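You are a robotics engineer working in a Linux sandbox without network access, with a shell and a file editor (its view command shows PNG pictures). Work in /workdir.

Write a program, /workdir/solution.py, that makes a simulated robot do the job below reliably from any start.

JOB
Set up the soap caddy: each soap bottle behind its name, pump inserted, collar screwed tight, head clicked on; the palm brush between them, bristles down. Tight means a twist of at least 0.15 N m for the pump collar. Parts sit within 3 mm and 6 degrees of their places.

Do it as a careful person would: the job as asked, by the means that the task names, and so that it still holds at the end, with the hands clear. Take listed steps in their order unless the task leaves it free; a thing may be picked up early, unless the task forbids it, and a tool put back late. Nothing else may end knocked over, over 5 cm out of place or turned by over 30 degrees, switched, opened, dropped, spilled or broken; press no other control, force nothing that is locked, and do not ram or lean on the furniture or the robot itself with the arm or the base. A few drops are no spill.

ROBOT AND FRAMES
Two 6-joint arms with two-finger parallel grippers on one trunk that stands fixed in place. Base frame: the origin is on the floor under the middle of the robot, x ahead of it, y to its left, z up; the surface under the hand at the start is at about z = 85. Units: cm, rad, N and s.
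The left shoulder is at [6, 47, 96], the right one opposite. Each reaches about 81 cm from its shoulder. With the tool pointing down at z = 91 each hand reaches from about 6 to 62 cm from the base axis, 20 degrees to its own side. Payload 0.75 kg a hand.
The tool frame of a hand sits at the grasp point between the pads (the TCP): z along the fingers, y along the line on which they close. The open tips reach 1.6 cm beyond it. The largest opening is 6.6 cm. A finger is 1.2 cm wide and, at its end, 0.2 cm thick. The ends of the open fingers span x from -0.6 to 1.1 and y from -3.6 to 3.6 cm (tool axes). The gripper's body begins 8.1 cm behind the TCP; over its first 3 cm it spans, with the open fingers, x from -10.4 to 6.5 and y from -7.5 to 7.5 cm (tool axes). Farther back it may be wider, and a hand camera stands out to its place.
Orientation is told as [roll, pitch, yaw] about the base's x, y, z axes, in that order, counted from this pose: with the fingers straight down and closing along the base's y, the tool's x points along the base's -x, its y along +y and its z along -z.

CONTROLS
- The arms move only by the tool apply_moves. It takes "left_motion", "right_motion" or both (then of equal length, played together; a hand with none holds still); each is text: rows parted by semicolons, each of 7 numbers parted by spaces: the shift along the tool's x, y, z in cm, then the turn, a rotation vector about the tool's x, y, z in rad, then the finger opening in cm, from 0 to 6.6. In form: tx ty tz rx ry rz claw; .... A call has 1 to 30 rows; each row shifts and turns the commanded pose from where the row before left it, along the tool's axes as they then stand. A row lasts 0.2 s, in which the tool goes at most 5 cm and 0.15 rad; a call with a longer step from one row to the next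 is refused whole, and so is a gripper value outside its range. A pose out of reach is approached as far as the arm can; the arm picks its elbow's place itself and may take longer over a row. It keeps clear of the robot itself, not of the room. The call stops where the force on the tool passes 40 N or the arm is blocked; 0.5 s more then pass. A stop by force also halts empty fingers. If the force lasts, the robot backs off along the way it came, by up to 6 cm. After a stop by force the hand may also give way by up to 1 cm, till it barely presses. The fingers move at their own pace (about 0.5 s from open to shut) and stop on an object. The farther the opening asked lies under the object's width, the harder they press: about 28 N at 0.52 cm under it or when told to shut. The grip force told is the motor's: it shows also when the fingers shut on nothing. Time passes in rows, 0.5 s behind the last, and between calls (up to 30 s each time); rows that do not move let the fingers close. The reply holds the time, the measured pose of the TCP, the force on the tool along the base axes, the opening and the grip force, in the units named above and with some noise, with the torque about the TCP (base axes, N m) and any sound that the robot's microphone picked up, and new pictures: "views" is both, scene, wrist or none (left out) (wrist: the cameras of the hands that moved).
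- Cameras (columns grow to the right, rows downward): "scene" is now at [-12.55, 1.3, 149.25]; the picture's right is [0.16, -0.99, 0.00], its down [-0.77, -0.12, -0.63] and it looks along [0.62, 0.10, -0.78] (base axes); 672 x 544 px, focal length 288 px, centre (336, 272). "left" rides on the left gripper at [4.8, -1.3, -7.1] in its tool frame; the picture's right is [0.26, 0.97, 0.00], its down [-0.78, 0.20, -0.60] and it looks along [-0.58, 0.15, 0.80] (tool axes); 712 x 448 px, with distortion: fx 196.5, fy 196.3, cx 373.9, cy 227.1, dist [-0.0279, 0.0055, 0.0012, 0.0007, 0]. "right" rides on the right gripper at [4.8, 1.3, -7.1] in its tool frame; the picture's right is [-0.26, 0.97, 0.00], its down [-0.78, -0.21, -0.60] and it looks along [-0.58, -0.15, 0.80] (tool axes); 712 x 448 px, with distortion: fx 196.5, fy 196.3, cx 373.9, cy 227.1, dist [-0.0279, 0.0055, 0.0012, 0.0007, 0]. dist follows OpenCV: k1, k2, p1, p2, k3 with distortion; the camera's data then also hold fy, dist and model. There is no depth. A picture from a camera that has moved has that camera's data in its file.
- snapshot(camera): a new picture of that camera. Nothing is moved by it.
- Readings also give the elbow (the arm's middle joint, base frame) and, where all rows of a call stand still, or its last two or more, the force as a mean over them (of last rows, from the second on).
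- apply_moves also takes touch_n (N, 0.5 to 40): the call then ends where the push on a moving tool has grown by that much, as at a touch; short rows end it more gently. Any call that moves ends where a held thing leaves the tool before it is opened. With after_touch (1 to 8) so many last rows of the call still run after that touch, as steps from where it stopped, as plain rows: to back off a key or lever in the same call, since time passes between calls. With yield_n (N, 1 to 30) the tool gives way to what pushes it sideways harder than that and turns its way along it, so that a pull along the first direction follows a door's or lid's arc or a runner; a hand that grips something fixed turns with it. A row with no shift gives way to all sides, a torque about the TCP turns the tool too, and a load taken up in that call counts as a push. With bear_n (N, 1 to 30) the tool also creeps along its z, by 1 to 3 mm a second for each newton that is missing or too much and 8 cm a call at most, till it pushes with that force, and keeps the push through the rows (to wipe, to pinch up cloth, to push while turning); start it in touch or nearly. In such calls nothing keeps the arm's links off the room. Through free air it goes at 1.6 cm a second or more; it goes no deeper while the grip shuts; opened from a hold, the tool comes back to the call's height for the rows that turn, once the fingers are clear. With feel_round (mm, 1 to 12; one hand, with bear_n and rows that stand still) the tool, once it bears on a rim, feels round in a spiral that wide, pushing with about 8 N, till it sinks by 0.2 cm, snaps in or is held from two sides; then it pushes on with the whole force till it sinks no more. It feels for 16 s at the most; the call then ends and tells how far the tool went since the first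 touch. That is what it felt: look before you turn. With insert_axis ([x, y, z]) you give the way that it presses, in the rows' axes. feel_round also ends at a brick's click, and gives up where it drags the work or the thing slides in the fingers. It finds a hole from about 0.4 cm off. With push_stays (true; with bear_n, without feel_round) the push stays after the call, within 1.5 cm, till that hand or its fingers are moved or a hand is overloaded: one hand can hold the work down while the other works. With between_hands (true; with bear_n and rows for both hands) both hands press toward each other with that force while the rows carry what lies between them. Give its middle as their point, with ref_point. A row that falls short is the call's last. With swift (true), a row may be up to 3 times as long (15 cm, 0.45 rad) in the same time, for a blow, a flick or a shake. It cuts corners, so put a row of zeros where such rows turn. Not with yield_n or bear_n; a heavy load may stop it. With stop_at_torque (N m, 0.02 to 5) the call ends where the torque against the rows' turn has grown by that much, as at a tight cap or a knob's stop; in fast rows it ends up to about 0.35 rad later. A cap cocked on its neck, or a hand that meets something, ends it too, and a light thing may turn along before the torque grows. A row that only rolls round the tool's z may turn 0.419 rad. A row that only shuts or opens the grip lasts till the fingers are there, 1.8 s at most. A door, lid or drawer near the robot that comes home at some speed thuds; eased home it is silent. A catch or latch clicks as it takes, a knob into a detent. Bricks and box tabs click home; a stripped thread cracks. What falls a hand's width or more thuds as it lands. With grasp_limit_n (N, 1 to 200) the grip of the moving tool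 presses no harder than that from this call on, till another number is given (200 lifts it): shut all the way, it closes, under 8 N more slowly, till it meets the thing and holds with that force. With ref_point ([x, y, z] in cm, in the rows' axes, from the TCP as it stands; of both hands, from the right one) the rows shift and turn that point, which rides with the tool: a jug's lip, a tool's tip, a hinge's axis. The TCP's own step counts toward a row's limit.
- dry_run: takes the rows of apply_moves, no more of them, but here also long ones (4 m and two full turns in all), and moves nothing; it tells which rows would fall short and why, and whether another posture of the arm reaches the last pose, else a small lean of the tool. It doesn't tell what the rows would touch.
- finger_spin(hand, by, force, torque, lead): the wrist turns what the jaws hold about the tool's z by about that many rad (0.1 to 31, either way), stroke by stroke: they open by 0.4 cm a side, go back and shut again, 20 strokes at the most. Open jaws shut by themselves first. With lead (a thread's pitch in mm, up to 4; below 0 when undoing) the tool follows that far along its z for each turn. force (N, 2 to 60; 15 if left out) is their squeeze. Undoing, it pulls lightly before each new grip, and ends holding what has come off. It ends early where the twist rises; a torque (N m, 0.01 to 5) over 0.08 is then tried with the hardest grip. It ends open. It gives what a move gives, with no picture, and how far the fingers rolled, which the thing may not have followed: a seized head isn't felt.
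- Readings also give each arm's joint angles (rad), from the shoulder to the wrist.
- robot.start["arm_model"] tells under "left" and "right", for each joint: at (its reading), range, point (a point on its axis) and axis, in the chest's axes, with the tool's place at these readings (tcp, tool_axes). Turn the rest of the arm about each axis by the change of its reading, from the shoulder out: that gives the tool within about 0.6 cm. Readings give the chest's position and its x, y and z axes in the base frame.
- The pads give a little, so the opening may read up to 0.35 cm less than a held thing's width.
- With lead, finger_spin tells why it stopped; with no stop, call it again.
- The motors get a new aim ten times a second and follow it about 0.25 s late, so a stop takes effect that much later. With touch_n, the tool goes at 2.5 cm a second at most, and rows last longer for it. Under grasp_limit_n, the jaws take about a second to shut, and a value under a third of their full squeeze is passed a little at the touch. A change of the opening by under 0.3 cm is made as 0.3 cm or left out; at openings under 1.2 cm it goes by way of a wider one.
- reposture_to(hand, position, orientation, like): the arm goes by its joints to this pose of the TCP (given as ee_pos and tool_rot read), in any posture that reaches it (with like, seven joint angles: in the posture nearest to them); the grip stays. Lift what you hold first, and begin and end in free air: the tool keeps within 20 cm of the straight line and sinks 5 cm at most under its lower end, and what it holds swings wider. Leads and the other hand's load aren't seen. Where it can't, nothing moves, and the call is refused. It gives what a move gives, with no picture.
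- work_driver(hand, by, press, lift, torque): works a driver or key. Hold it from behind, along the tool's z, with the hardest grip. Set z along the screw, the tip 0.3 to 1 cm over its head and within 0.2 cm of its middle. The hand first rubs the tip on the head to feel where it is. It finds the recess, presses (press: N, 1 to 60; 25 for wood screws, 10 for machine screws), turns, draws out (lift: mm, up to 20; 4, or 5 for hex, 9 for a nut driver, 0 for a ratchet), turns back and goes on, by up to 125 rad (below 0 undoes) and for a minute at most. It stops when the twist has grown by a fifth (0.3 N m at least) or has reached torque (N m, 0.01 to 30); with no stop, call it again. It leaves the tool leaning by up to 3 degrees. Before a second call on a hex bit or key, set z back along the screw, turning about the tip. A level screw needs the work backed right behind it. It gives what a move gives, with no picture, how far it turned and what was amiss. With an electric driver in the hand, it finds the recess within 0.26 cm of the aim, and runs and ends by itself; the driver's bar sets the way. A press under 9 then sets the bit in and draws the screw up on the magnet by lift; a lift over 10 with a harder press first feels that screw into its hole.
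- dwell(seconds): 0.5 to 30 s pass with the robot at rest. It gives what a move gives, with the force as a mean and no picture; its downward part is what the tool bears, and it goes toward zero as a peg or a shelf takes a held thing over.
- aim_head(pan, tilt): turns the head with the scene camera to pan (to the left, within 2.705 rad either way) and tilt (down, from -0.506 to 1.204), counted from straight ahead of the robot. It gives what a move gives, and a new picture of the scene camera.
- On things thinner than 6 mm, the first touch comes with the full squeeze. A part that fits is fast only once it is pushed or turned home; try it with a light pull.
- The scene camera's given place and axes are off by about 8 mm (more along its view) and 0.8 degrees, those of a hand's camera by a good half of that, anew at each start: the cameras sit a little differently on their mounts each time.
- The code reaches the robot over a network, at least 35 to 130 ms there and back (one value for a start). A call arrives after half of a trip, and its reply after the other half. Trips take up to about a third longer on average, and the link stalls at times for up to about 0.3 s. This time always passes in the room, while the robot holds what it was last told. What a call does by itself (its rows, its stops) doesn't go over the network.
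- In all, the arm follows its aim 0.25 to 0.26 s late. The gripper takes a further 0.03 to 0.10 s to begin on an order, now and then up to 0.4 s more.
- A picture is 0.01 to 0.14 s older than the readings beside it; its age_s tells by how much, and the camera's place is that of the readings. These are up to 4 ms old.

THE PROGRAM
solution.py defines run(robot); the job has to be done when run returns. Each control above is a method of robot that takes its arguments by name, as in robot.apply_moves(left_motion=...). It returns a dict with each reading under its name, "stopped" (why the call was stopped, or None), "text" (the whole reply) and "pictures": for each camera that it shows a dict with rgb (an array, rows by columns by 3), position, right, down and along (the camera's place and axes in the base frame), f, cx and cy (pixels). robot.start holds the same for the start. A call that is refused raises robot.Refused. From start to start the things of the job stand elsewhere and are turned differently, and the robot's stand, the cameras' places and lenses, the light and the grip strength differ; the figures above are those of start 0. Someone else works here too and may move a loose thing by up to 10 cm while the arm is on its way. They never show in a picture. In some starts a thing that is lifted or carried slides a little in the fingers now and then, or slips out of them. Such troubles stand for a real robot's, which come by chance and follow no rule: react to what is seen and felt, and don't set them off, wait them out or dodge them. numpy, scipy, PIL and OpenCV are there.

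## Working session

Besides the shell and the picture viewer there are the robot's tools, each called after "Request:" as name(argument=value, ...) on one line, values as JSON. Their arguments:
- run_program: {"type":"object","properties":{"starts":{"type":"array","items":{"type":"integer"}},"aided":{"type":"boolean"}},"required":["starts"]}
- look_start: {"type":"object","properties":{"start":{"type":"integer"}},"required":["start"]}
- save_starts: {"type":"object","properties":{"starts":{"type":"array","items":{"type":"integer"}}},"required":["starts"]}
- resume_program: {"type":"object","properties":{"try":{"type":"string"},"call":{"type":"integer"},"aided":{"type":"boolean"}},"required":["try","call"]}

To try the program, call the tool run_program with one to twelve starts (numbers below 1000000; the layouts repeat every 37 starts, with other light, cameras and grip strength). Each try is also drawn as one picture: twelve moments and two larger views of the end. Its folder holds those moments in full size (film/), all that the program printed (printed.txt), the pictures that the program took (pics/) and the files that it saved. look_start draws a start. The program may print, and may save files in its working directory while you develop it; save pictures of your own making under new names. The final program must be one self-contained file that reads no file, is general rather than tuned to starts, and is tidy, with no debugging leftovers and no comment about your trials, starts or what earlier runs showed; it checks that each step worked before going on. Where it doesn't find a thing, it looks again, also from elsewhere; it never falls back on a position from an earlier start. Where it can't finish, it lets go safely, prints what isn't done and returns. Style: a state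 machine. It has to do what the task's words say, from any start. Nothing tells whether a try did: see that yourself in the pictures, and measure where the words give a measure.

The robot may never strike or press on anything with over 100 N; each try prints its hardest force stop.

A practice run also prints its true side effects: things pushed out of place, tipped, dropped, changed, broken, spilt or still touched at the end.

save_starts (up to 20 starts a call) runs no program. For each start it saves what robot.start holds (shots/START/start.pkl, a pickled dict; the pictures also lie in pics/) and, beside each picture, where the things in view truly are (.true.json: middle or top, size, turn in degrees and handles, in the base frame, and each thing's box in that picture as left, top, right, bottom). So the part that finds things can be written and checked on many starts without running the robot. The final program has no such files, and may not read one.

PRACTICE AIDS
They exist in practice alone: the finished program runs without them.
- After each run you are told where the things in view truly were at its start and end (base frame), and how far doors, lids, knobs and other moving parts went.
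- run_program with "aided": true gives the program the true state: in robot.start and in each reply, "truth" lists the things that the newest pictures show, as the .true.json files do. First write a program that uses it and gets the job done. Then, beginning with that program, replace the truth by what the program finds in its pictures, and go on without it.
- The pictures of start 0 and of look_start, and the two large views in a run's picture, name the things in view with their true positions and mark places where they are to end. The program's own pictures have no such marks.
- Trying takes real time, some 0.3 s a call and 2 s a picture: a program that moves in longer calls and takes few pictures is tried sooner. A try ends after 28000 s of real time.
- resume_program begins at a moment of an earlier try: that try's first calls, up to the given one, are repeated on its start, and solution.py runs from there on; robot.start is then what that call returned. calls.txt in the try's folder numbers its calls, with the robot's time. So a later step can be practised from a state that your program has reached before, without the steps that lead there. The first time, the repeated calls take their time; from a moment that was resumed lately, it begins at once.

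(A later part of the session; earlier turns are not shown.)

```bash
cd /workdir; mkdir -p src; cat > src/a_geometry.py <<'E'
import cv2
import numpy as np
from scipy.spatial.transform import Rotation

UP = np.array([0.0, 0.0, 1.0])
TOOL_DOWN = np.diag([-1.0, 1.0, -1.0])
COUNTER = 85.0


# ---------------------------------------------------------------- geometry

def turn(vector):
    """Rotation matrix of a rotation vector."""
    return cv2.Rodrigues(np.array(vector, float))[0]


def turn_vector(matrix):
    return Rotation.from_matrix(matrix).as_rotvec()


def about_z(angle):
    return turn([0.0, 0.0, angle])


def leaning(heading, lean, roll=0.0):
    """Tool axes with the fingers leaning from straight down toward a heading."""
    return about_z(heading) @ turn([0.0, -lean, 0.0]) @ TOOL_DOWN @ about_z(roll)


def unit(vector):
    return vector / (np.linalg.norm(vector, axis=-1, keepdims=True) + 1e-12)


def wrap(angle):
    return (angle + np.pi) % (2 * np.pi) - np.pi


def norm(vector):
    return float(np.linalg.norm(vector))


def cross(a, b):
    a, b = np.asarray(a), np.asarray(b)
    return a[..., [1, 2, 0]] * b[..., [2, 0, 1]] - a[..., [2, 0, 1]] * b[..., [1, 2, 0]]


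def sample(image, pixels):
    """Bilinear image values at an array of pixel positions."""
    flat = pixels.reshape(-1, 2).astype(np.float32)
    count = len(flat)
    grid = np.resize(flat, (count // 1024 + 1, 1024, 2))
    values = cv2.remap(image, grid[..., 0], grid[..., 1], cv2.INTER_LINEAR,
                       borderMode=cv2.BORDER_REPLICATE)
    return values.reshape((-1,) + image.shape[2:])[:count].reshape(pixels.shape[:-1] + image.shape[2:])


class View:
    """One picture with its lens and the best known pose of its camera."""

    def __init__(self, picture):
        self.rgb = picture["rgb"]
        self.position = np.array(picture["position"], float)
        axes = np.array([picture["right"], picture["down"], picture["along"]], float).T
        self.axes = Rotation.from_matrix(axes).as_matrix()
        self.focal = np.array([picture["f"], picture.get("fy", picture["f"])], float)
        self.centre = np.array([picture["cx"], picture["cy"]], float) - 0.5
        self.distortion = np.array(picture.get("dist", np.zeros(5)), float)
        self.colour = cv2.GaussianBlur(self.rgb.astype(np.float32), (0, 0), 0.7)
        self.free = np.zeros(self.rgb.shape[:2], np.float32)
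        self.free[4:-4, 4:-4] = 1.0
        self.arm = self.joints = self.gap = None

    def local(self, points):
        return (np.asarray(points, float) - self.position) @ self.axes

    def pixels(self, local):
        depth = np.maximum(local[..., 2], 0.3)
        x, y = np.clip(local[..., 0] / depth, -3, 3), np.clip(local[..., 1] / depth, -3, 3)
        k1, k2, p1, p2, k3 = self.distortion
        r2 = x * x + y * y
        gain = 1 + r2 * (k1 + r2 * (k2 + r2 * k3))
        u = x * gain + 2 * p1 * x * y + p2 * (r2 + 2 * x * x)
        v = y * gain + p1 * (r2 + 2 * y * y) + 2 * p2 * x * y
        return np.stack([u, v], -1) * self.focal + self.centre

    def project(self, points):
        return self.pixels(self.local(points))

    def rays(self, pixels):
        lens = np.array([[self.focal[0], 0, self.centre[0]], [0, self.focal[1], self.centre[1]], [0, 0, 1]])
        flat = cv2.undistortPointsIter(np.asarray(pixels, float).reshape(-1, 1, 2), lens,
                                       self.distortion, None, None, (3, 30, 1e-5)).reshape(-1, 2)
        return np.c_[flat, np.ones(len(flat))] @ self.axes.T

    def on_level(self, pixels, height):
        """Where the pixels' rays meet the level plane at this height."""
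        rays = self.rays(pixels)
        return self.position + rays * ((height - self.position[2]) / np.minimum(rays[:, 2], -1e-6))[:, None]

    def sees(self, points):
        return (sample(self.free, self.project(points)) > 0.99) & (self.local(points)[..., 2] > 1)

    def outline(self, points, tangents, outward):
        """Pixels of points on an outline, and its outward normals in the picture."""
        pixels = self.project(points)
        along = self.project(points + 0.02 * tangents) - pixels
        normals = unit(np.c_[along[:, 1], -along[:, 0]])
        side = ((self.project(points + 0.02 * outward) - pixels) * normals).sum(1)
        return pixels, normals * np.where(side < 0, -1.0, 1.0)[:, None]


def find_edges(image, pixels, normals, reach):
    """Strongest fall of the image along each normal: the edge pixels and their contrast."""
    steps = np.arange(-reach - 1.5, reach + 1.51, 0.5)
    profile = sample(image, pixels[:, None] + steps[None, :, None] * normals[:, None])
    fall, steps = profile[:, :-4] - profile[:, 4:], steps[2:-2]
    best = np.argmax(fall[:, 1:-1] * np.exp(-0.5 * (steps[1:-1] / reach) ** 2), 1) + 1
    before, peak, after = (fall[np.arange(len(pixels)), best + k] for k in (-1, 0, 1))
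    shift = steps[best] + 0.25 * np.clip((before - after) / np.minimum(before - 2 * peak + after, -1e-6), -2, 2)
    return pixels + shift[:, None] * normals, peak * ((peak >= before) & (peak >= after))


def box_outline(eye, centre, axes, half, step=0.4):
    """Points, tangents and outward directions of a box's silhouette as seen from the eye."""
    eye, half = axes.T @ (eye - centre), np.array(half)
    points, tangents, outward = [], [], []
    for a in range(3):
        b, c = (a + 1) % 3, (a + 2) % 3
        along = np.arange(-half[a] + step, half[a] - step / 2, step)
        for sign_b, sign_c in ((-1, -1), (-1, 1), (1, -1), (1, 1)):
            if (sign_b * eye[b] > half[b]) != (sign_c * eye[c] > half[c]):
                out = np.zeros((len(along), 3))
                out[:, b], out[:, c] = sign_b, sign_c
                points.append(out * half + along[:, None] * np.eye(3)[a])
                tangents.append(np.tile(np.eye(3)[a], (len(along), 1)))
                outward.append(out)
    return np.vstack(points) @ axes.T + centre, np.vstack(tangents) @ axes.T, np.vstack(outward) @ axes.T
E
cat > src/b_arm.py <<'E'


# ---------------------------------------------------------------- arms

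MOVING_JOINTS = [0, 1, 3, 4, 5, 6]
JOINT_PLAY = np.radians([0.32, 0.72, 0.40, 0.14, 0.14, 0.16])
LEAST_ELBOW = 0.45
OPEN = 6.6


class Arm:
    """Kinematics and motion of one arm. Poses are true poses; joints are as the motors read them."""

    def __init__(self, robot, name):
        self.robot, self.name = robot, name
        start, model = robot.start, robot.start["arm_model"][name]
        origin = np.array(start["chest position"])
        chest = Rotation.from_matrix(np.array(start["chest axes"]).T).as_matrix()
        self.zero = np.array(model["at"])[MOVING_JOINTS]
        self.limits = np.array(model["range"])[MOVING_JOINTS]
        self.pivots = np.array(model["point"])[MOVING_JOINTS] @ chest.T + origin
        self.hinges = unit(np.array(model["axis"])[MOVING_JOINTS] @ chest.T)
        self.tcp = chest @ model["tcp"] + origin
        self.tool = chest @ Rotation.from_matrix(np.array(model["tool_axes"]).T).as_matrix()
        self.shoulder = self.pivots[1]
        self.side = float(np.sign(self.shoulder[1]))
        view = View(start["pictures"][name])
        self.given_mount = self.tool.T @ (view.position - self.tcp), self.tool.T @ view.axes
        # Joint offsets, shift of the arm's foot, shift and turn of the camera on its mount.
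        self.errors = np.zeros(15)
        self.opening = OPEN
        self.lag = np.zeros(6)
        self.read(start)

    # Kinematics

    def chain(self, joints):
        """The TCP's pose and the joints' pivots and axes for exact joint angles."""
        rotation, shift = np.eye(3), np.zeros(3)
        pivots, hinges = np.empty((6, 3)), np.empty((6, 3))
        for k in range(6):
            pivots[k], hinges[k] = rotation @ self.pivots[k] + shift, rotation @ self.hinges[k]
            rotation = rotation @ turn(self.hinges[k] * (joints[k] - self.zero[k]))
            shift = pivots[k] - rotation @ self.pivots[k]
        return rotation @ self.tcp + shift, rotation @ self.tool, pivots, hinges

    def true_chain(self, joints):
        point, axes, pivots, hinges = self.chain(joints + self.errors[:6])
        return point + self.errors[6:9], axes, pivots + self.errors[6:9], hinges

    def pose(self, joints=None):
        return self.true_chain(self.joints if joints is None else joints)[:2]

    def mount(self):
        return self.given_mount[0] + self.errors[9:12], turn(self.errors[12:15]) @ self.given_mount[1]

    def camera_pose(self, joints):
        (point, axes), (offset, rotation) = self.pose(joints), self.mount()
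        return point + axes @ offset, axes @ rotation

    def descend(self, chain, point, axes, seed, stiffness, heading_weight):
        """Damped least squares from the seed toward a pose. Returns the joints and what is left."""
        joints, weights = seed.copy(), np.array([1, 1, 1, 20, 20, heading_weight])
        for _ in range(40):
            at, at_axes, pivots, hinges = chain(joints)
            error = np.r_[point - at, cv2.Rodrigues(axes @ at_axes.T)[0].ravel()]
            jacobian = np.vstack([cross(hinges, at - pivots).T, hinges.T]) * weights[:, None]
            step = np.linalg.solve(jacobian.T @ jacobian + (stiffness ** 2 + 0.05) * np.eye(6),
                                   jacobian.T @ (error * weights) + stiffness ** 2 * (seed - joints))
            joints = joints + step / max(1.0, np.abs(step).max() / 0.3)
            if np.abs(step).max() < 1e-4:
                break
        return joints, error

    def solve(self, point, axes, seed=None):
        """Joints near the seed that bring the TCP to a pose, or None where it is out of reach."""
        seed = self.joints if seed is None else seed
        joints, error = self.descend(self.true_chain, point, axes, seed, 0.3, 6.0)
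        within = (joints > self.limits[:, 0] + 0.08).all() and (joints < self.limits[:, 1] - 0.08).all()
        close = norm(error[:3]) < 0.05 and norm(error[3:5]) < 0.004 and abs(error[5]) < 0.05
        return joints if within and close and joints[2] > LEAST_ELBOW else None

    def heading_to(self, point):
        return float(np.arctan2(*(point - self.shoulder)[1::-1]))

    def distance_to(self, point):
        return norm((point - self.shoulder)[:2])

    def posture(self, point, axes):
        """Joints for a pose with the elbow up and the wrist not flipped, or None."""
        wrist = point - norm(self.tcp - self.pivots[4]) * axes[:, 2]
        if norm(wrist - self.shoulder) > 62:
            return None
        seed = np.array([0.0, 0.1, 1.4, 0.0, 1.0, 0.0])
        seed[0] = self.zero[0] + self.hinges[0, 2] * wrap(self.heading_to(wrist) - self.heading_to(self.pivots[4]))
        for _ in range(2):
            seed = self.descend(self.true_chain, point, axes, seed, 0.5, 20.0)[0]
        if abs(seed[3]) > 2.0:
            seed[3:] = wrap(seed[3] + np.pi), -seed[4], wrap(seed[5] + np.pi)
        return self.solve(point, axes, seed)

    def line(self, point, axes=None, seed=None, step=1.0):
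        """Joint path along a straight line to a pose, or None."""
        joints = self.joints if seed is None else seed
        at, at_axes = self.pose(joints)
        rotation = np.zeros(3) if axes is None else turn_vector(axes @ at_axes.T)
        count = int(max(1, np.ceil(norm(point - at) / step), np.ceil(norm(rotation) / 0.1)))
        path = []
        for share in np.arange(1, count + 1) / count:
            joints = self.solve(at + share * (point - at), turn(share * rotation) @ at_axes, joints)
            if joints is None:
                return None
            path.append(joints)
        return path

    def sweep(self, goal, seed=None, step=3.5):
        """Joint path that turns all joints evenly to the goal."""
        seed = self.joints if seed is None else seed
        poses = [self.pose(seed + share * (goal - seed)) for share in np.linspace(0, 1, 7)]
        size = max(max(norm(b[0] - a[0]) / step, norm(turn_vector(b[1] @ a[1].T)) / 0.11)
                   for a, b in zip(poses, poses[1:]))
        count = int(max(1, np.ceil(6 * size), np.ceil(np.abs(goal - seed).max() / 0.15)))
        return [seed + (goal - seed) * k / count for k in range(1, count + 1)]

    # Readings

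    def read(self, reply):
        """Take over a reply's readings. Returns the hand camera's view, if it has one."""
        self.reply, name = reply, self.name
        self.gap = reply[name + "_finger_gap"]
        self.force = np.array(reply.get(name + "_mean force", reply[name + "_wrist_force"]))
        point = np.array(reply[name + "_ee_pos"])
        axes = Rotation.from_euler("xyz", reply[name + "_tool_rot"]).as_matrix() @ TOOL_DOWN
        picture = (reply.get("pictures") or {}).get(name)
        view = View(picture) if picture else None
        if view:
            axes = view.axes @ self.given_mount[1].T
            point = view.position - axes @ self.given_mount[0]
        angles = np.array(reply[name + "_joint angles"])[MOVING_JOINTS]
        self.joints = self.descend(self.chain, point, axes, angles, 2.0, 20.0)[0]
        if view:
            view.arm, view.joints, view.gap = self, self.joints, self.gap
            view.position, view.axes = self.camera_pose(self.joints)
            mask_fingers(view)
        return view

    def look(self):
        return self.read(self.robot.snapshot(camera=self.name))

    # Motion

    def rows(self, aims, openings):
        """Rows that take the command through these joint angles."""
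        point, axes = self.chain(self.joints + self.lag)[:2]
        rows = []
        for aim, opening in zip(aims, openings):
            next_point, next_axes = self.chain(aim)[:2]
            rotation = turn_vector(axes.T @ next_axes)
            count = int(max(1, np.ceil(norm(next_point - point) / 4.8), np.ceil(norm(rotation) / 0.145)))
            for k in range(count):
                shift = (axes @ turn(rotation * k / count)).T @ (next_point - point) / count
                rows.append(" ".join(f"{value:.5f}" for value in (*shift, *rotation / count, opening)))
            point, axes = next_point, next_axes
        return rows

    def send(self, rows, **options):
        for first in range(0, len(rows), 30):
            motion = {self.name + "_motion": ";".join(rows[first:first + 30])}
            self.read(self.robot.apply_moves(**motion, **options))
            if self.reply["stopped"]:
                break
        return self.reply["stopped"]

    def follow(self, path, opening=None, rest=0, **options):
        """Run along a joint path, leading each joint by its play. Returns why it stopped, or None."""
        self.opening = self.opening if opening is None else opening
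        at, lag, aims = self.joints.copy(), self.lag.copy(), []
        for joints in path:
            moves = np.abs(joints - at) > 0.0008
            lag = np.where(moves, np.sign(joints - at) * JOINT_PLAY, lag)
            at = np.where(moves, joints, at)
            aims.append(at + lag)
        aims += [aims[-1]] * rest
        stopped = self.send(self.rows(aims, [self.opening] * len(aims)), **options)
        self.lag = np.zeros(6) if stopped else np.clip(aims[-1] - self.joints, -JOINT_PLAY, JOINT_PLAY)
        return stopped

    def settle(self, point, axes, tolerance=0.08, tries=6):
        """Creep up on a pose till the readings agree with it."""
        for _ in range(tries):
            at, at_axes = self.pose()
            goal = self.solve(point, axes)
            if goal is None or (norm(at - point) < tolerance and norm(turn_vector(axes @ at_axes.T)[:2]) < 0.01):
                break
            self.follow([goal], rest=1)
        return norm(self.pose()[0] - point)

    def grip(self, opening, **options):
        self.opening = opening
        self.send([f"0 0 0 0 0 0 {opening:.2f}"] * 3, **options)
E
cat > src/c_calib.py <<'E'


# ---------------------------------------------------------------- calibration

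CADDY_HALF = np.array([10.98, 3.49, 1.39])
CADDY_MIDDLE = COUNTER + 1.55
ERROR_SPREAD = np.r_[[0.02, 0.015, 0.015, 0.04, 0.04, 0.04], [1.0] * 3, [0.4, 0.4, 0.7], [0.008] * 3]


def mask_fingers(view):
    polygons = {'left': [[(0,150),(200,165),(335,155),(330,200),(230,448),(0,448)],[(440,185),(520,235),(712,310),(712,448),(470,448)]],
    'right':[[(0,300),(200,250),(325,185),(310,330),(250,448),(0,448)],[(420,150),(712,140),(712,448),(550,448)]]}
    for polygon in polygons[view.arm.name]:
        cv2.fillPoly(view.free, [np.int32(polygon)], 0)


def caddy_outline(view, caddy, step=0.4):
    return box_outline(view.position, np.r_[caddy[:2], CADDY_MIDDLE], about_z(caddy[2]), CADDY_HALF, step)


def edge_rows(view, image, outline, reach, contrast):
    """Match an outline to edges. Returns the points, their misfit in pixels and its gradient in space."""
    points = outline[0]
    pixels, normals = view.outline(*outline)
    edges, strength = find_edges(image, pixels, normals, reach)
    seen = view.sees(points)
    good = seen & (strength > contrast) & (sample(view.free, edges) > 0.99)
    points, pixels, normals, edges = points[good], pixels[good], normals[good], edges[good]
    gradient = np.stack([((view.project(points + 0.01 * axis) - pixels) * normals).sum(1) * 100
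                         for axis in np.eye(3)], 1)
    return points, ((pixels - edges) * normals).sum(1), gradient, int(seen.sum())


def robust_weights(misfit, scale):
    return 1.0 / (1.0 + (misfit / scale) ** 2)


def lock_on_caddy(view, caddy, spread):
    """Turn and shift a view's camera till the caddy's outline lies on its edges. Returns the share that fits."""
    green = view.colour[..., 1]
    soft = cv2.GaussianBlur(green, (0, 0), 2.0)
    slope = np.dstack([cv2.Sobel(soft, -1, 1, 0), cv2.Sobel(soft, -1, 0, 1)]) * view.free[..., None]
    outline = caddy_outline(view, caddy, 0.6)
    normals, local = view.outline(*outline)[1], view.local(outline[0])
    angles = np.arange(-spread, spread + 1e-6, 0.012)
    turns = np.array([turn([a, b, 0]) for a in angles for b in angles])
    scores = np.clip(-(sample(slope, view.pixels(local @ turns)) * normals).sum(-1), -10, 70).sum(1)
    view.axes = view.axes @ turns[np.argmax(scores)]
    origin, share = view.position.copy(), 0.0
    for reach in (9, 7, 5, 4, 3, 2, 2):
        points, misfit, gradient, seen = edge_rows(view, green, caddy_outline(view, caddy), reach, 18)
        jacobian = -np.c_[gradient, cross(points - view.position, gradient)]
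        weighted = jacobian.T * robust_weights(misfit, reach / 3)
        prior = np.diag([2.0] * 3 + [100.0] * 3)
        step = -np.linalg.solve(weighted @ jacobian + prior, weighted @ misfit + prior @ np.r_[view.position - origin, 0, 0, 0])
        view.position, view.axes = view.position + step[:3], turn(step[3:]) @ view.axes
        share = (np.abs(misfit) < 1).sum() / max(seen, 60)
    return share


def error_jacobian(view, points, gradient):
    """How the misfit of points that stand in the room changes with the arm's errors."""
    _, axes, pivots, hinges = view.arm.true_chain(view.joints)
    joints = np.stack([(cross(hinge, points - pivot) * gradient).sum(1) for pivot, hinge in zip(pivots, hinges)], 1)
    return -np.c_[joints, gradient, gradient @ axes, cross(points - view.position, gradient) @ axes]


class Calibration:
    """Finds both arms' errors and the caddy's place from hand-camera views of the caddy."""

    def __init__(self, arms, caddy):
        self.arms, self.views = arms, []
        self.caddy, self.first_caddy = caddy.copy(), caddy.copy()
        self.bias = np.zeros(2)

    def place_camera(self, view):
        view.position, view.axes = view.arm.camera_pose(view.joints)

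    def add(self, view):
        """Take in a view if the caddy shows in it."""
        known = sum(other.arm is view.arm for other in self.views)
        if lock_on_caddy(view, self.caddy, 0.2 if known < 2 else 0.1 if known < 5 else 0.04) < 0.55:
            return False
        points = caddy_outline(view, self.caddy)[0]
        view.anchors = points, view.project(points)
        self.views.append(view)
        for reach in (None, None, None, 3, 2, 1.5):
            self.adjust(reach)
        return True

    def rows(self, view, reach):
        if reach:
            return edge_rows(view, view.colour[..., 1], caddy_outline(view, self.caddy), reach, 18)[:3]
        points, pixels = view.anchors
        at = view.project(points)
        gradient = np.stack([(view.project(points + 0.01 * axis) - at) * 100 for axis in np.eye(3)], 2)
        return np.repeat(points, 2, 0), (at - pixels).ravel(), gradient.reshape(-1, 3)

    def adjust(self, reach):
        """One Gauss-Newton step over all views, against the edges or against each view's own fit."""
        spread = np.r_[ERROR_SPREAD, 0.3, ERROR_SPREAD, 0.3, 1.5, 1.5, 0.03]
        state = np.r_[self.arms[0].errors, self.bias[0], self.arms[1].errors, self.bias[1], self.caddy - self.first_caddy]
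        normal, pull = np.diag(spread ** -2.0), state / spread ** 2
        self.fits = []
        for view in self.views:
            self.place_camera(view)
            index = self.arms.index(view.arm)
            points, misfit, gradient = self.rows(view, reach)
            jacobian = np.zeros((len(points), 35))
            jacobian[:, 16 * index:16 * index + 15] = error_jacobian(view, points, gradient)
            if reach:
                misfit = misfit + self.bias[index]
                jacobian[:, 16 * index + 15] = 1
                jacobian[:, 32:] = np.c_[gradient[:, :2], cross(points - np.r_[self.caddy[:2], 0], gradient)[:, 2]]
            weighted = jacobian.T * robust_weights(misfit, reach / 3 if reach else 4.0) * (2.0 if reach else 0.1)
            normal, pull = normal + weighted @ jacobian, pull + weighted @ misfit
            self.fits.append((int((np.abs(misfit) < 1).sum()), float(np.sqrt(np.mean(misfit ** 2)))))
        step = -np.linalg.solve(normal, pull)
        self.covariance = np.linalg.inv(normal)
        for index, arm in enumerate(self.arms):
            arm.errors = arm.errors + step[16 * index:16 * index + 15]
            self.bias[index] += step[16 * index + 15]
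        self.caddy = self.caddy + step[32:]
        for view in self.views:
            self.place_camera(view)


GRIPPER_BOX = np.array([[x, y, z] for x in (-10.4, 6.5) for y in (-7.5, 7.5) for z in (-8.1, -14)] + [[0, 3.6, 1.6], [0, -3.6, 1.6]])


def lowest(arm, joints):
    point, axes = arm.pose(joints)
    return (GRIPPER_BOX @ axes.T + point)[:, 2].min()


def calibration_postures(arm, caddy, count):
    """Well spread postures from which the hand camera sees the caddy past the fingers."""
    middle, random, found = np.r_[caddy[:2], CADDY_MIDDLE], np.random.default_rng(0), []
    for _ in range(4000):
        point = np.r_[middle[:2] + random.uniform([-22, -10], [3, 18]) * [1, arm.side], COUNTER + random.uniform(18, 25)]
        axes = leaning(arm.heading_to(point) + random.uniform(-0.7, 0.7), random.uniform(0, 1.1),
                       random.choice([0, 1, -1]) * random.uniform(0, 1.6))
        offset, rotation = arm.mount()
        x, y, z = (middle - point - axes @ offset) @ axes @ rotation
        if point[0] < 22 or z < 5 or abs(x) > 0.6 * z or not -0.85 * z < y < -0.35 * z:
            continue
        joints = arm.posture(point, axes)
        if joints is not None and lowest(arm, joints) > COUNTER + 16 and abs(joints[3]) < 1.3 and joints[4] > 0.3:
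            found.append(joints)
            if len(found) == 120:
                break
    found = np.array(found)
    scaled = found / found.std(0)
    chosen = [int(np.argmin(np.linalg.norm(scaled - scaled.mean(0), axis=1)))]
    while len(chosen) < count:
        chosen.append(int(np.argmax(np.linalg.norm(scaled[:, None] - scaled[chosen], axis=2).min(1))))
    ordered = [chosen.pop(0)]
    while chosen:
        ordered.append(min(chosen, key=lambda k: np.abs(found[k] - found[ordered[-1]]).max()))
        chosen.remove(ordered[-1])
    return found[ordered]
E
cat > dev/devlib.py <<'E'


import pickle, time
np.set_printoptions(precision=3, suppress=True, linewidth=170)
def log(*a): print(*a, file=open('log.txt', 'a'))
class Rec:
    def __init__(s, robot):
        s._r = robot; s.start = robot.start; s.Refused = robot.Refused; s.n = 0; s.f = open('rec.pkl', 'wb'); s.dump('start', {}, robot.start)
    def dump(s, name, kw, rep):
        r = dict(rep); r['pictures'] = {c: {k: v for k, v in p.items() if k != 'rgb'} for c, p in (rep.get('pictures') or {}).items()}
        pickle.dump((s.n, name, kw, r), s.f); s.f.flush()
    def __getattr__(s, name):
        def call(**kw):
            rep = getattr(s._r, name)(**kw); s.n += 1; s.dump(name, kw, rep); s.last = rep
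            return rep
        return call
def things(rep, name):
    return sorted([t for t in rep['truth'] if name in t['name']], key=lambda t: -t['centre'][1])
def park(arm):
    p = np.array([30, 42 * arm.side, 116.])
    at, ax = arm.pose()
    if at[2] < 110:
        path = arm.line(np.r_[at[:2], 110], step=3)
        if path: arm.follow(path)
    arm.follow(arm.sweep(arm.posture(p, leaning(arm.heading_to(p), 0.3))))
def quick_calibration(robot, n):
    arms = [Arm(robot, 'left'), Arm(robot, 'right')]
    t = things(robot.start, 'caddy')[0]
    cal = Calibration(arms, np.r_[t['centre'][:2], np.radians(t['yaw'])])
    for a in arms: park(a)
    for a in arms:
        for q in calibration_postures(a, cal.caddy, n):
            a.follow(a.sweep(q), rest=2)
            t0 = time.time(); ok = cal.add(a.look()); log(robot.n, a.name, ok, cal.fits[-1], a.errors, '%.1f' % (time.time() - t0))
        park(a)
    log(cal.fits, cal.caddy, cal.first_caddy, cal.bias); log(np.sqrt(np.diag(cal.covariance)))
    # express in the true frame
    d = cal.first_caddy - cal.caddy
    for a in arms:
        c = np.r_[cal.caddy[:2], 0]; s = a.shoulder + a.errors[6:9]
        a.errors[6:9] += about_z(d[2]) @ (s - c) + c + np.r_[d[:2], 0] - s; a.errors[0] += d[2] * a.hinges[0, 2]
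    cal.caddy = cal.first_caddy.copy()
    save_state(arms, cal.caddy)
    return arms, cal
def save_state(arms, extra=None, name='state.pkl'):
    pickle.dump(([{k: v for k, v in a.__dict__.items() if k not in ('robot', 'reply')} for a in arms], extra), open(name, 'wb'))
def load_state(robot, path):
    st, extra = pickle.load(open(path, 'rb')); arms = []
    for d in st:
        a = Arm.__new__(Arm); a.__dict__.update(d); a.robot = robot; arms.append(a)
        if robot: a.read(robot.start)
    return arms, extra
def load_rec(run):
    out = []; f = open(run + '/rec.pkl', 'rb')
    try:
        while True: out.append(pickle.load(f))
    except EOFError: pass
    return out
def rec_reply(run, entry):
    n, name, kw, rep = entry; rep = dict(rep)
    rep['pictures'] = {c: dict(p, rgb=cv2.imread(f'{run}/pics/{n:03d}_{c}.png')[..., ::-1].copy()) for c, p in rep['pictures'].items()}
    return rep
E
cat > dev/build.sh <<'E'
#!/bin/bash
# build.sh [experiment file]
cd /workdir; cat src/*.py dev/devlib.py > dev/all.py; cat dev/all.py $1 > solution.py; python3 -m py_compile solution.py
E
chmod +x dev/build.sh
cat > dev/e1.py <<'E'
def run(robot):
    robot = Rec(robot)
    (L, R), cal = quick_calibration(robot, 20)
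    for a in (L, R):
        p = np.array([35, 20 * a.side, 118.])
        for lean, hd in ((1.1, 0.),):
            a.follow(a.sweep(a.posture(p, leaning(hd, lean))), rest=2)
            for g in (6.6, 5.2, 3.4, 2.4, 1.3, 0):
                a.grip(g); a.look(); log('finger', robot.n, a.name, a.gap)
            a.grip(6.6)
        park(a)
    p = np.array([32, 0, 118.])
    R.follow(R.sweep(R.posture(p + [-8, -14, 0], leaning(.6, 1.0))), rest=2)
    L.grip(3.4)
    for hd in (-1.0, -1.0 + np.pi / 2, -1.0 - np.pi / 2):
        L.follow(L.sweep(L.posture(p + [6, 8, -6], leaning(hd, 0))), rest=2)
        R.look(); log('side', robot.n)
E
dev/build.sh dev/e1.py
```

```text
(no output)
```

Request:
run_program(starts=[1,11], aided=true)

```text
start 1: the program crashed; ended at 10 s after 5 calls; force stops 0; side effects: none; picture: runs/008_start1/film.png
truly, at the start (base frame, cm): soap caddy middle [43.2, 7.5, 86.5], turned -87.0 degrees; dish soap bottle middle [32.6, 29.3, 90.8], turned -65.0 degrees; pump insert middle [43.7, -14.6, 91.9], turned -74.0 degrees; hand soap bottle middle [42.7, 28.0, 90.8], turned 165.0 degrees; pump insert middle [45.2, -20.0, 91.9], turned -74.0 degrees; palm brush middle [31.7, -11.2, 88.7], turned -87.0 degrees; pump collar middle [34.9, 12.5, 85.9], turned 97.0 degrees; pump head middle [31.8, 7.5, 86.1], turned -93.0 degrees; pump collar middle [32.7, 17.9, 85.9], turned -94.0 degrees; pump head middle [31.8, 1.6, 86.1], turned -60.0 degrees; pump stand middle [44.4, -17.3, 89.7], turned -74.0 degrees; scrubbing brush middle [60.7, 28.1, 89.2], turned -20.0 degrees
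truly, at the end (base frame, cm): soap caddy middle [43.2, 7.5, 86.5], turned -87.0 degrees; dish soap bottle middle [32.6, 29.3, 90.8], turned -65.0 degrees; pump insert middle [43.7, -14.6, 91.9], turned -74.0 degrees; hand soap bottle middle [42.7, 28.0, 90.8], turned 165.0 degrees; pump insert middle [45.2, -20.0, 91.9], turned -74.0 degrees; palm brush middle [31.7, -11.2, 88.7], turned -87.0 degrees; pump collar middle [34.9, 12.5, 85.9], turned 97.0 degrees; pump head middle [31.8, 7.5, 86.1], turned -93.0 degrees; pump collar middle [32.7, 17.9, 85.9], turned -94.0 degrees; pump head middle [31.8, 1.6, 86.1], turned -60.0 degrees; scrubbing brush middle [60.7, 28.1, 89.2], turned -20.0 degrees; pump stand middle [44.4, -17.3, 89.7], turned -74.0 degrees; dish cloth middle [66.2, 1.8, 85.3], its own corners [[52.5, 14.0, 85.5], [53.8, -10.9, 85.3], [78.8, -10.0, 85.5], [77.7, 15.0, 85.4]], 100% lying open; sink stopper middle [59.0, 40.0, 86.9], turned -90.0 degrees
Traceback (most recent call last):
  File "solution.py", line 563, in run
    (L, R), cal = quick_calibration(robot, 20)
                  ~~~~~~~~~~~~~~~~~^^^^^^^^^^^
  File "solution.py", line 532, in quick_calibration
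    t0 = time.time(); ok = cal.add(a.look()); log(robot.n, a.name, ok, cal.fits[-1], a.errors, '%.1f' % (time.time() - t0))
                                   ~~~~~~^^
  File "solution.py", line 285, in look
    return self.read(self.robot.snapshot(camera=self.name))
           ~~~~~~~~~^^^^^^^^^^^^^^^^^^^^^^^^^^^^^^^^^^^^^^^
  File "solution.py", line 267, in read
    self.gap = reply[name + "_finger_gap"]
               ~~~~~^^^^^^^^^^^^^^^^^^^^^^
KeyError: 'left_finger_gap'

start 11: the program crashed; ended at 10 s after 5 calls; force stops 0; side effects: none; picture: runs/008_start11/film.png
truly, at the start (base frame, cm): soap caddy middle [44.3, -1.3, 86.5], turned -92.0 degrees; dish soap bottle middle [40.3, 31.8, 90.8], turned 50.0 degrees; pump insert middle [46.5, -21.5, 91.9], turned -68.0 degrees; hand soap bottle middle [46.2, 15.9, 90.8], turned -69.0 degrees; pump insert middle [48.5, -26.7, 91.9], turned -68.0 degrees; palm brush middle [33.0, -19.5, 88.7], turned 24.0 degrees; pump collar middle [32.8, 7.6, 85.9], turned -87.0 degrees; pump head middle [34.4, -3.6, 86.1], turned -100.0 degrees; pump collar middle [35.7, 17.7, 85.9], turned 137.0 degrees; pump head middle [32.2, -11.2, 86.1], turned -68.0 degrees; pump stand middle [47.5, -24.1, 89.7], turned -68.0 degrees; scrubbing brush middle [60.7, 23.1, 89.2], turned -20.0 degrees
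truly, at the end (base frame, cm): soap caddy middle [44.3, -1.3, 86.5], turned -92.0 degrees; dish soap bottle middle [40.3, 31.8, 90.8], turned 50.0 degrees; pump insert middle [46.5, -21.5, 91.9], turned -68.0 degrees; hand soap bottle middle [46.2, 15.9, 90.8], turned -69.0 degrees; pump insert middle [48.5, -26.7, 91.9], turned -68.0 degrees; palm brush middle [33.0, -19.5, 88.7], turned 24.0 degrees; pump collar middle [32.8, 7.6, 85.9], turned -87.0 degrees; pump head middle [34.4, -3.6, 86.1], turned -100.0 degrees; pump collar middle [35.7, 17.7, 85.9], turned 137.0 degrees; pump head middle [32.2, -11.2, 86.1], turned -68.0 degrees; scrubbing brush middle [60.7, 23.1, 89.2], turned -20.0 degrees; sink stopper middle [59.0, 35.0, 86.9], turned -90.0 degrees; dish cloth middle [66.2, -3.2, 85.3], its own corners [[52.5, 9.0, 85.5], [53.8, -15.9, 85.3], [78.8, -15.0, 85.5], [77.7, 10.0, 85.4]], 100% lying open; pump stand middle [47.5, -24.1, 89.7], turned -68.0 degrees
Traceback (most recent call last):
  File "solution.py", line 563, in run
    (L, R), cal = quick_calibration(robot, 20)
                  ~~~~~~~~~~~~~~~~~^^^^^^^^^^^
  File "solution.py", line 532, in quick_calibration
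    t0 = time.time(); ok = cal.add(a.look()); log(robot.n, a.name, ok, cal.fits[-1], a.errors, '%.1f' % (time.time() - t0))
                                   ~~~~~~^^
  File "solution.py", line 285, in look
    return self.read(self.robot.snapshot(camera=self.name))
           ~~~~~~~~~^^^^^^^^^^^^^^^^^^^^^^^^^^^^^^^^^^^^^^^
  File "solution.py", line 267, in read
    self.gap = reply[name + "_finger_gap"]
               ~~~~~^^^^^^^^^^^^^^^^^^^^^^
KeyError: 'left_finger_gap'
```

```bash
cd /workdir; for s in 1 11; do d=$(ls -d runs/*_start$s | tail -1); echo $d; awk 'NR<=40 && (NR%20==1||NR%20==3||NR%20==6||NR%20==10||NR%20==0) || NR>40' $d/log.txt | grep -v finger | cut -c1-900 | sed 's/\(\.[0-9][0-9]\)[0-9]\{5,\}/\1/g'; done
```

```text
runs/008_start1
runs/008_start11awk: fatal: cannot open file `runs/008_start1/log.txt' for reading: No such file or directory
awk: fatal: cannot open file `runs/008_start11/log.txt' for reading: No such file or directory
```

```bash
cd /workdir; python3 - <<'E'
s=open('src/b_arm.py').read()
s=s.replace("""        return self.read(self.robot.snapshot(camera=self.name))""","""        still = {self.name + "_motion": f"0 0 0 0 0 0 {self.opening:.2f}"}
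        return self.read(self.robot.apply_moves(**still, views="wrist"))""")
open('src/b_arm.py','w').write(s)
E
sed -i 's/a.follow(a.sweep(q), rest=2)/a.follow(a.sweep(q))/' dev/devlib.py; dev/build.sh dev/e1.py
```

```text
(no output)
```

Request:
run_program(starts=[1,11], aided=true)

```text
start 1: the program crashed; ended at 191 s after 118 calls; force stops 0; side effects: none; picture: runs/009_start1/film.png
truly, at the start (base frame, cm): soap caddy middle [43.2, 7.5, 86.5], turned -87.0 degrees; dish soap bottle middle [32.6, 29.3, 90.8], turned -65.0 degrees; pump insert middle [43.7, -14.6, 91.9], turned -74.0 degrees; hand soap bottle middle [42.7, 28.0, 90.8], turned 165.0 degrees; pump insert middle [45.2, -20.0, 91.9], turned -74.0 degrees; palm brush middle [31.7, -11.2, 88.7], turned -87.0 degrees; pump collar middle [34.9, 12.5, 85.9], turned 97.0 degrees; pump head middle [31.8, 7.5, 86.1], turned -93.0 degrees; pump collar middle [32.7, 17.9, 85.9], turned -94.0 degrees; pump head middle [31.8, 1.6, 86.1], turned -60.0 degrees; pump stand middle [44.4, -17.3, 89.7], turned -74.0 degrees; scrubbing brush middle [60.7, 28.1, 89.2], turned -20.0 degrees
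truly, at the end (base frame, cm): soap caddy middle [43.2, 7.5, 86.5], turned -87.0 degrees; dish soap bottle middle [32.6, 29.3, 90.8], turned -65.0 degrees; pump insert middle [43.7, -14.6, 91.9], turned -74.0 degrees; hand soap bottle middle [42.7, 28.0, 90.8], turned 165.0 degrees; pump insert middle [45.2, -20.0, 91.9], turned -74.0 degrees; palm brush middle [31.7, -11.2, 88.7], turned -87.0 degrees; pump collar middle [34.9, 12.5, 85.9], turned 97.0 degrees; pump head middle [31.8, 7.5, 86.1], turned -93.0 degrees; pump collar middle [32.7, 17.9, 85.9], turned -94.0 degrees; pump head middle [31.8, 1.6, 86.1], turned -60.0 degrees; pump stand middle [44.4, -17.3, 89.7], turned -74.0 degrees; sink stopper middle [59.0, 40.0, 86.9], turned -90.0 degrees; scrubbing brush middle [60.7, 28.1, 89.2], turned -20.0 degrees
truly, parts that move: rice cooker heat dial turns from 210 (shut) to 0 (open) degrees: 210 at the start, 210 to 210 on the way, 210 at the end
Traceback (most recent call last):
  File "solution.py", line 577, in run
    L.follow(L.sweep(L.posture(p + [6, 8, -6], leaning(hd, 0))), rest=2)
             ~~~~~~~^^^^^^^^^^^^^^^^^^^^^^^^^^^^^^^^^^^^^^^^^^^
  File "solution.py", line 256, in sweep
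    poses = [self.pose(seed + share * (goal - seed)) for share in np.linspace(0, 1, 7)]
                                       ~~~~~^~~~~~
TypeError: unsupported operand type(s) for -: 'NoneType' and 'float'

start 11: the program crashed; ended at 195 s after 118 calls; force stops 0; side effects: none; picture: runs/009_start11/film.png
truly, at the start (base frame, cm): soap caddy middle [44.3, -1.3, 86.5], turned -92.0 degrees; dish soap bottle middle [40.3, 31.8, 90.8], turned 50.0 degrees; pump insert middle [46.5, -21.5, 91.9], turned -68.0 degrees; hand soap bottle middle [46.2, 15.9, 90.8], turned -69.0 degrees; pump insert middle [48.5, -26.7, 91.9], turned -68.0 degrees; palm brush middle [33.0, -19.5, 88.7], turned 24.0 degrees; pump collar middle [32.8, 7.6, 85.9], turned -87.0 degrees; pump head middle [34.4, -3.6, 86.1], turned -100.0 degrees; pump collar middle [35.7, 17.7, 85.9], turned 137.0 degrees; pump head middle [32.2, -11.2, 86.1], turned -68.0 degrees; pump stand middle [47.5, -24.1, 89.7], turned -68.0 degrees; scrubbing brush middle [60.7, 23.1, 89.2], turned -20.0 degrees
truly, at the end (base frame, cm): soap caddy middle [44.3, -1.3, 86.5], turned -92.0 degrees; dish soap bottle middle [40.3, 31.8, 90.8], turned 50.0 degrees; pump insert middle [46.5, -21.5, 91.9], turned -68.0 degrees; hand soap bottle middle [46.2, 15.9, 90.8], turned -69.0 degrees; pump insert middle [48.5, -26.7, 91.9], turned -68.0 degrees; palm brush middle [33.0, -19.5, 88.7], turned 24.0 degrees; pump collar middle [32.8, 7.6, 85.9], turned -87.0 degrees; pump head middle [34.4, -3.6, 86.1], turned -100.0 degrees; pump collar middle [35.7, 17.7, 85.9], turned 137.0 degrees; pump head middle [32.2, -11.2, 86.1], turned -68.0 degrees; pump stand middle [47.5, -24.1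, 89.7], turned -68.0 degrees; sink stopper middle [59.0, 35.0, 86.9], turned -90.0 degrees
truly, parts that move: rice cooker heat dial turns from 210 (shut) to 0 (open) degrees: 210 at the start, 210 to 210 on the way, 210 at the end
Traceback (most recent call last):
  File "solution.py", line 577, in run
    L.follow(L.sweep(L.posture(p + [6, 8, -6], leaning(hd, 0))), rest=2)
             ~~~~~~~^^^^^^^^^^^^^^^^^^^^^^^^^^^^^^^^^^^^^^^^^^^
  File "solution.py", line 256, in sweep
    poses = [self.pose(seed + share * (goal - seed)) for share in np.linspace(0, 1, 7)]
                                       ~~~~~^~~~~~
TypeError: unsupported operand type(s) for -: 'NoneType' and 'float'
```

```bash
cd /workdir; for s in 1 11; do d=$(ls -d runs/*_start$s | tail -1); echo $d; awk 'NR<=40 && (NR%20==1||NR%20==3||NR%20==6||NR%20==10||NR%20==0) || NR>40' $d/log.txt | grep -v finger | sed 's/\(\.[0-9][0-9]\)[0-9]\{5,\}/\1/g' | cut -c1-700; done
```

```text
runs/009_start1
5 left True (126, 0.07) [ 0.003  0.003  0.001 -0.016  0.008 -0.013  0.092 -0.223 -0.012 -0.035 -0.007  0.045 -0.     0.001  0.001] 0.9
9 left True (129, 0.09) [ 0.009 -0.001 -0.003 -0.042  0.006  0.009 -0.063 -0.147 -0.239 -0.196 -0.258  0.359  0.004 -0.003  0.   ] 0.9
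15 left True (101, 0.08) [ 0.007 -0.005  0.001 -0.045  0.007  0.007 -0.013 -0.139 -0.493 -0.343 -0.552  0.12   0.004 -0.006  0.001] 1.1
23 left True (99, 0.25) [ 0.008 -0.006  0.002 -0.044  0.007  0.006 -0.008 -0.149 -0.481 -0.336 -0.51   0.2    0.004 -0.006  0.001] 1.1
43 left True (75, 0.24) [ 0.008 -0.01   0.005 -0.045  0.004  0.007 -0.016 -0.124 -0.485 -0.356 -0.492  0.27   0.005 -0.005  0.001] 0.9
47 right True (123, 0.07) [-0.006 -0.003 -0.004  0.031 -0.029  0.048 -0.117  0.313  0.078 -0.037  0.038  0.045  0.    -0.001  0.002] 1.1
51 right True (79, 0.29) [-0.004 -0.004 -0.008  0.036 -0.032  0.042 -0.156 -0.004 -0.358 -0.114 -0.038 -0.261 -0.002 -0.002  0.002] 1.0
57 right True (66, 0.15) [-0.002 -0.005 -0.005  0.036 -0.034  0.048 -0.152 -0.049 -0.331 -0.297 -0.166 -0.362 -0.005  0.002  0.002] 1.0
65 right True (62, 0.20) [-0.003 -0.006 -0.003  0.036 -0.037  0.047 -0.18  -0.034 -0.348 -0.364 -0.209 -0.388 -0.006  0.003  0.002] 1.1
85 right True (50, 0.19) [-0.003 -0.007 -0.001  0.036 -0.038  0.046 -0.152 -0.095 -0.296 -0.317  0.    -0.316 -0.002  0.003  0.002] 1.2
[(99, 0.09), (117, 0.21), (96, 0.31), (69, 0.32), (111, 0.19), (111, 0.16), (95, 0.28), (110, 0.14), (95, 0.31), (53, 0.47), (77, 0.27), (102, 0.12), (111, 0.14), (126, 0.16), (111, 0.24), (115, 0.19), (118, 0.20), (96, 0.21), (57, 0.30), (76, 0.23), (57, 0.14), (58, 0.25), (51, 0.19), (79, 0.26), (88, 0.38), (91, 0.28), (50, 0.18), (48, 0.23), (60, 0.19), (70, 0.22), (67, 0.20), (93, 0.31), (71, 0.25), (73, 0.16), (65, 0.26), (78, 0.18), (86, 0.30), (94, 0.19), (63, 0.23), (50, 0.19)] [43.451  7.947 -1.501] [43.2    7.5   -1.518] [0.057 0.296]
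[0.01  0.001 0.001 0.    0.    0.008 0.773 0.643 0.057 0.022 0.041 0.021 0.001 0.001 0.008 0.024 0.01  0.001 0.001 0.    0.    0.008 0.788 0.643 0.081 0.027 0.044 0.023
 0.001 0.001 0.008 0.029 0.643 0.703 0.01 ]
runs/009_start11
5 left True (100, 0.07) [ 0.008 -0.007 -0.004  0.011 -0.013 -0.023 -0.26   0.316  0.406  0.032  0.013 -0.262  0.001 -0.001  0.001] 1.1
9 left True (7, 0.96) [-0.002 -0.011  0.007  0.019 -0.029 -0.057 -0.174  0.167  0.027  0.299  0.109 -0.982  0.003 -0.002  0.002] 1.0
15 left True (74, 0.18) [-0.002 -0.002 -0.001  0.026 -0.037 -0.059 -0.142  0.15   0.028  0.749  0.206 -1.22  -0.    -0.     0.002] 1.0
23 left True (98, 0.12) [-0.002 -0.002 -0.003  0.027 -0.035 -0.06  -0.119  0.108 -0.272  0.783  0.339 -1.411  0.002  0.001  0.001] 1.0
43 left True (94, 0.14) [-0.002 -0.002 -0.002  0.028 -0.036 -0.06  -0.128  0.116 -0.19   0.756  0.327 -1.378  0.001  0.002  0.001] 0.9
47 right True (127, 0.09) [-0.006 -0.001 -0.    -0.004  0.006  0.023 -0.008  0.082  0.172 -0.017  0.012 -0.069  0.001  0.     0.001] 1.1
51 right True (112, 0.07) [-0.009  0.005 -0.004  0.017  0.013  0.018  0.204 -0.022  0.288 -0.174  0.022 -0.201  0.005  0.     0.001] 1.0
57 right True (113, 0.25) [-0.009  0.002 -0.002  0.016  0.011  0.017  0.21  -0.001 -0.033 -0.201  0.038 -0.457  0.006  0.001  0.001] 1.1
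65 right True (43, 0.59) [-0.013  0.    -0.004  0.016  0.011  0.009  0.104  0.022 -0.411 -0.283 -0.155 -0.781  0.     0.002  0.001] 1.3
85 right True (98, 0.15) [-0.011  0.003 -0.004  0.015  0.013  0.014  0.166  0.043 -0.132 -0.268  0.04  -0.508  0.005  0.002  0.   ] 1.2
[(92, 0.14), (121, 0.13), (54, 0.14), (118, 0.17), (139, 0.11), (72, 0.29), (87, 0.10), (73, 0.38), (111, 0.15), (96, 0.12), (122, 0.23), (130, 0.12), (99, 0.24), (119, 0.22), (101, 0.17), (129, 0.10), (119, 0.26), (114, 0.24), (97, 0.11), (94, 0.14), (107, 0.16), (111, 0.08), (108, 0.19), (102, 0.16), (137, 0.10), (135, 0.15), (128, 0.20), (107, 0.22), (94, 0.20), (74, 0.12), (137, 0.15), (133, 0.21), (136, 0.19), (58, 0.23), (123, 0.14), (141, 0.11), (90, 0.18), (130, 0.10), (129, 0.14), (98, 0.15)] [44.581 -1.502 -1.608] [44.3   -1.3   -1.606] [-0.011 -0.01 ]
[0.01  0.001 0.001 0.    0.    0.008 0.782 0.644 0.054 0.019 0.046 0.016 0.001 0.001 0.008 0.022 0.01  0.001 0.    0.    0.    0.008 0.779 0.643 0.051 0.019 0.039 0.017
 0.001 0.001 0.008 0.021 0.64  0.707 0.01 ]
```

```bash
cd /workdir; grep -E "finger|side" runs/009_start1/log.txt | tr '\n' ';'; ls runs/009_start1/pics | tail -4; python3 - <<'E'
import sys;sys.path.insert(0,'dev')
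from all import *
run='runs/009_start1';rec=load_rec(run);arms,_=load_state(None,run+'/state.pkl')
ims=[]
for e in rec[86:]:
    if e[3]['pictures']:
        rep=rec_reply(run,e);h=list(rep['pictures'])[0];a=arms[h=='right'];v=a.read(rep);im=v.rgb.copy();im=(255*(im/255.)**.6).astype(np.uint8)
        p,R=a.pose()
        for sg in(-1,1):
            for x in(-.6,0,.6):
                P=np.array([[x,sg*a.gap/2,z] for z in(1.6,0,-2)])@R.T+p
                for u in v.project(P):cv2.circle(im,np.int32(u*16),24,(255,0,0) if x>0 else (0,255,0),-1,cv2.LINE_AA,4)
        ims.append(im)
cv2.imwrite('dev/g.png',np.vstack([np.hstack([ims[0][130:],ims[2][130:]]),np.hstack([ims[6][130:],ims[9][130:]]),np.hstack([ims[-1],ims[5]])])[...,::-1])
E
```

```text
finger 89 left 6.59;finger 91 left 5.21;finger 93 left 3.4;finger 95 left 2.4;finger 97 left 1.3;finger 99 left 0.0;finger 104 right 6.59;finger 106 right 5.21;finger 108 right 3.4;finger 110 right 2.4;finger 112 right 1.3;finger 114 right 0.0;138_right.json
138_right.png
140_right.json
140_right.png[ WARN:0@0.166] global loadsave.cpp:275 findDecoder imread_('runs/009_start1/pics/089_left.png'): can't open/read file: check file path/integrity
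Traceback (most recent call last):
  File "<stdin>", line 7, in <module>
  File "/workdir/dev/all.py", line 560, in rec_reply
    rep['pictures'] = {c: dict(p, rgb=cv2.imread(f'{run}/pics/{n:03d}_{c}.png')[..., ::-1].copy()) for c, p in rep['pictures'].items()}
                                      ~~~~~~~~~~~~~~~~~~~~~~~~~~~~~~~~~~~~~~~~~^^^^^^^^^^^
TypeError: 'NoneType' object is not subscriptable
```

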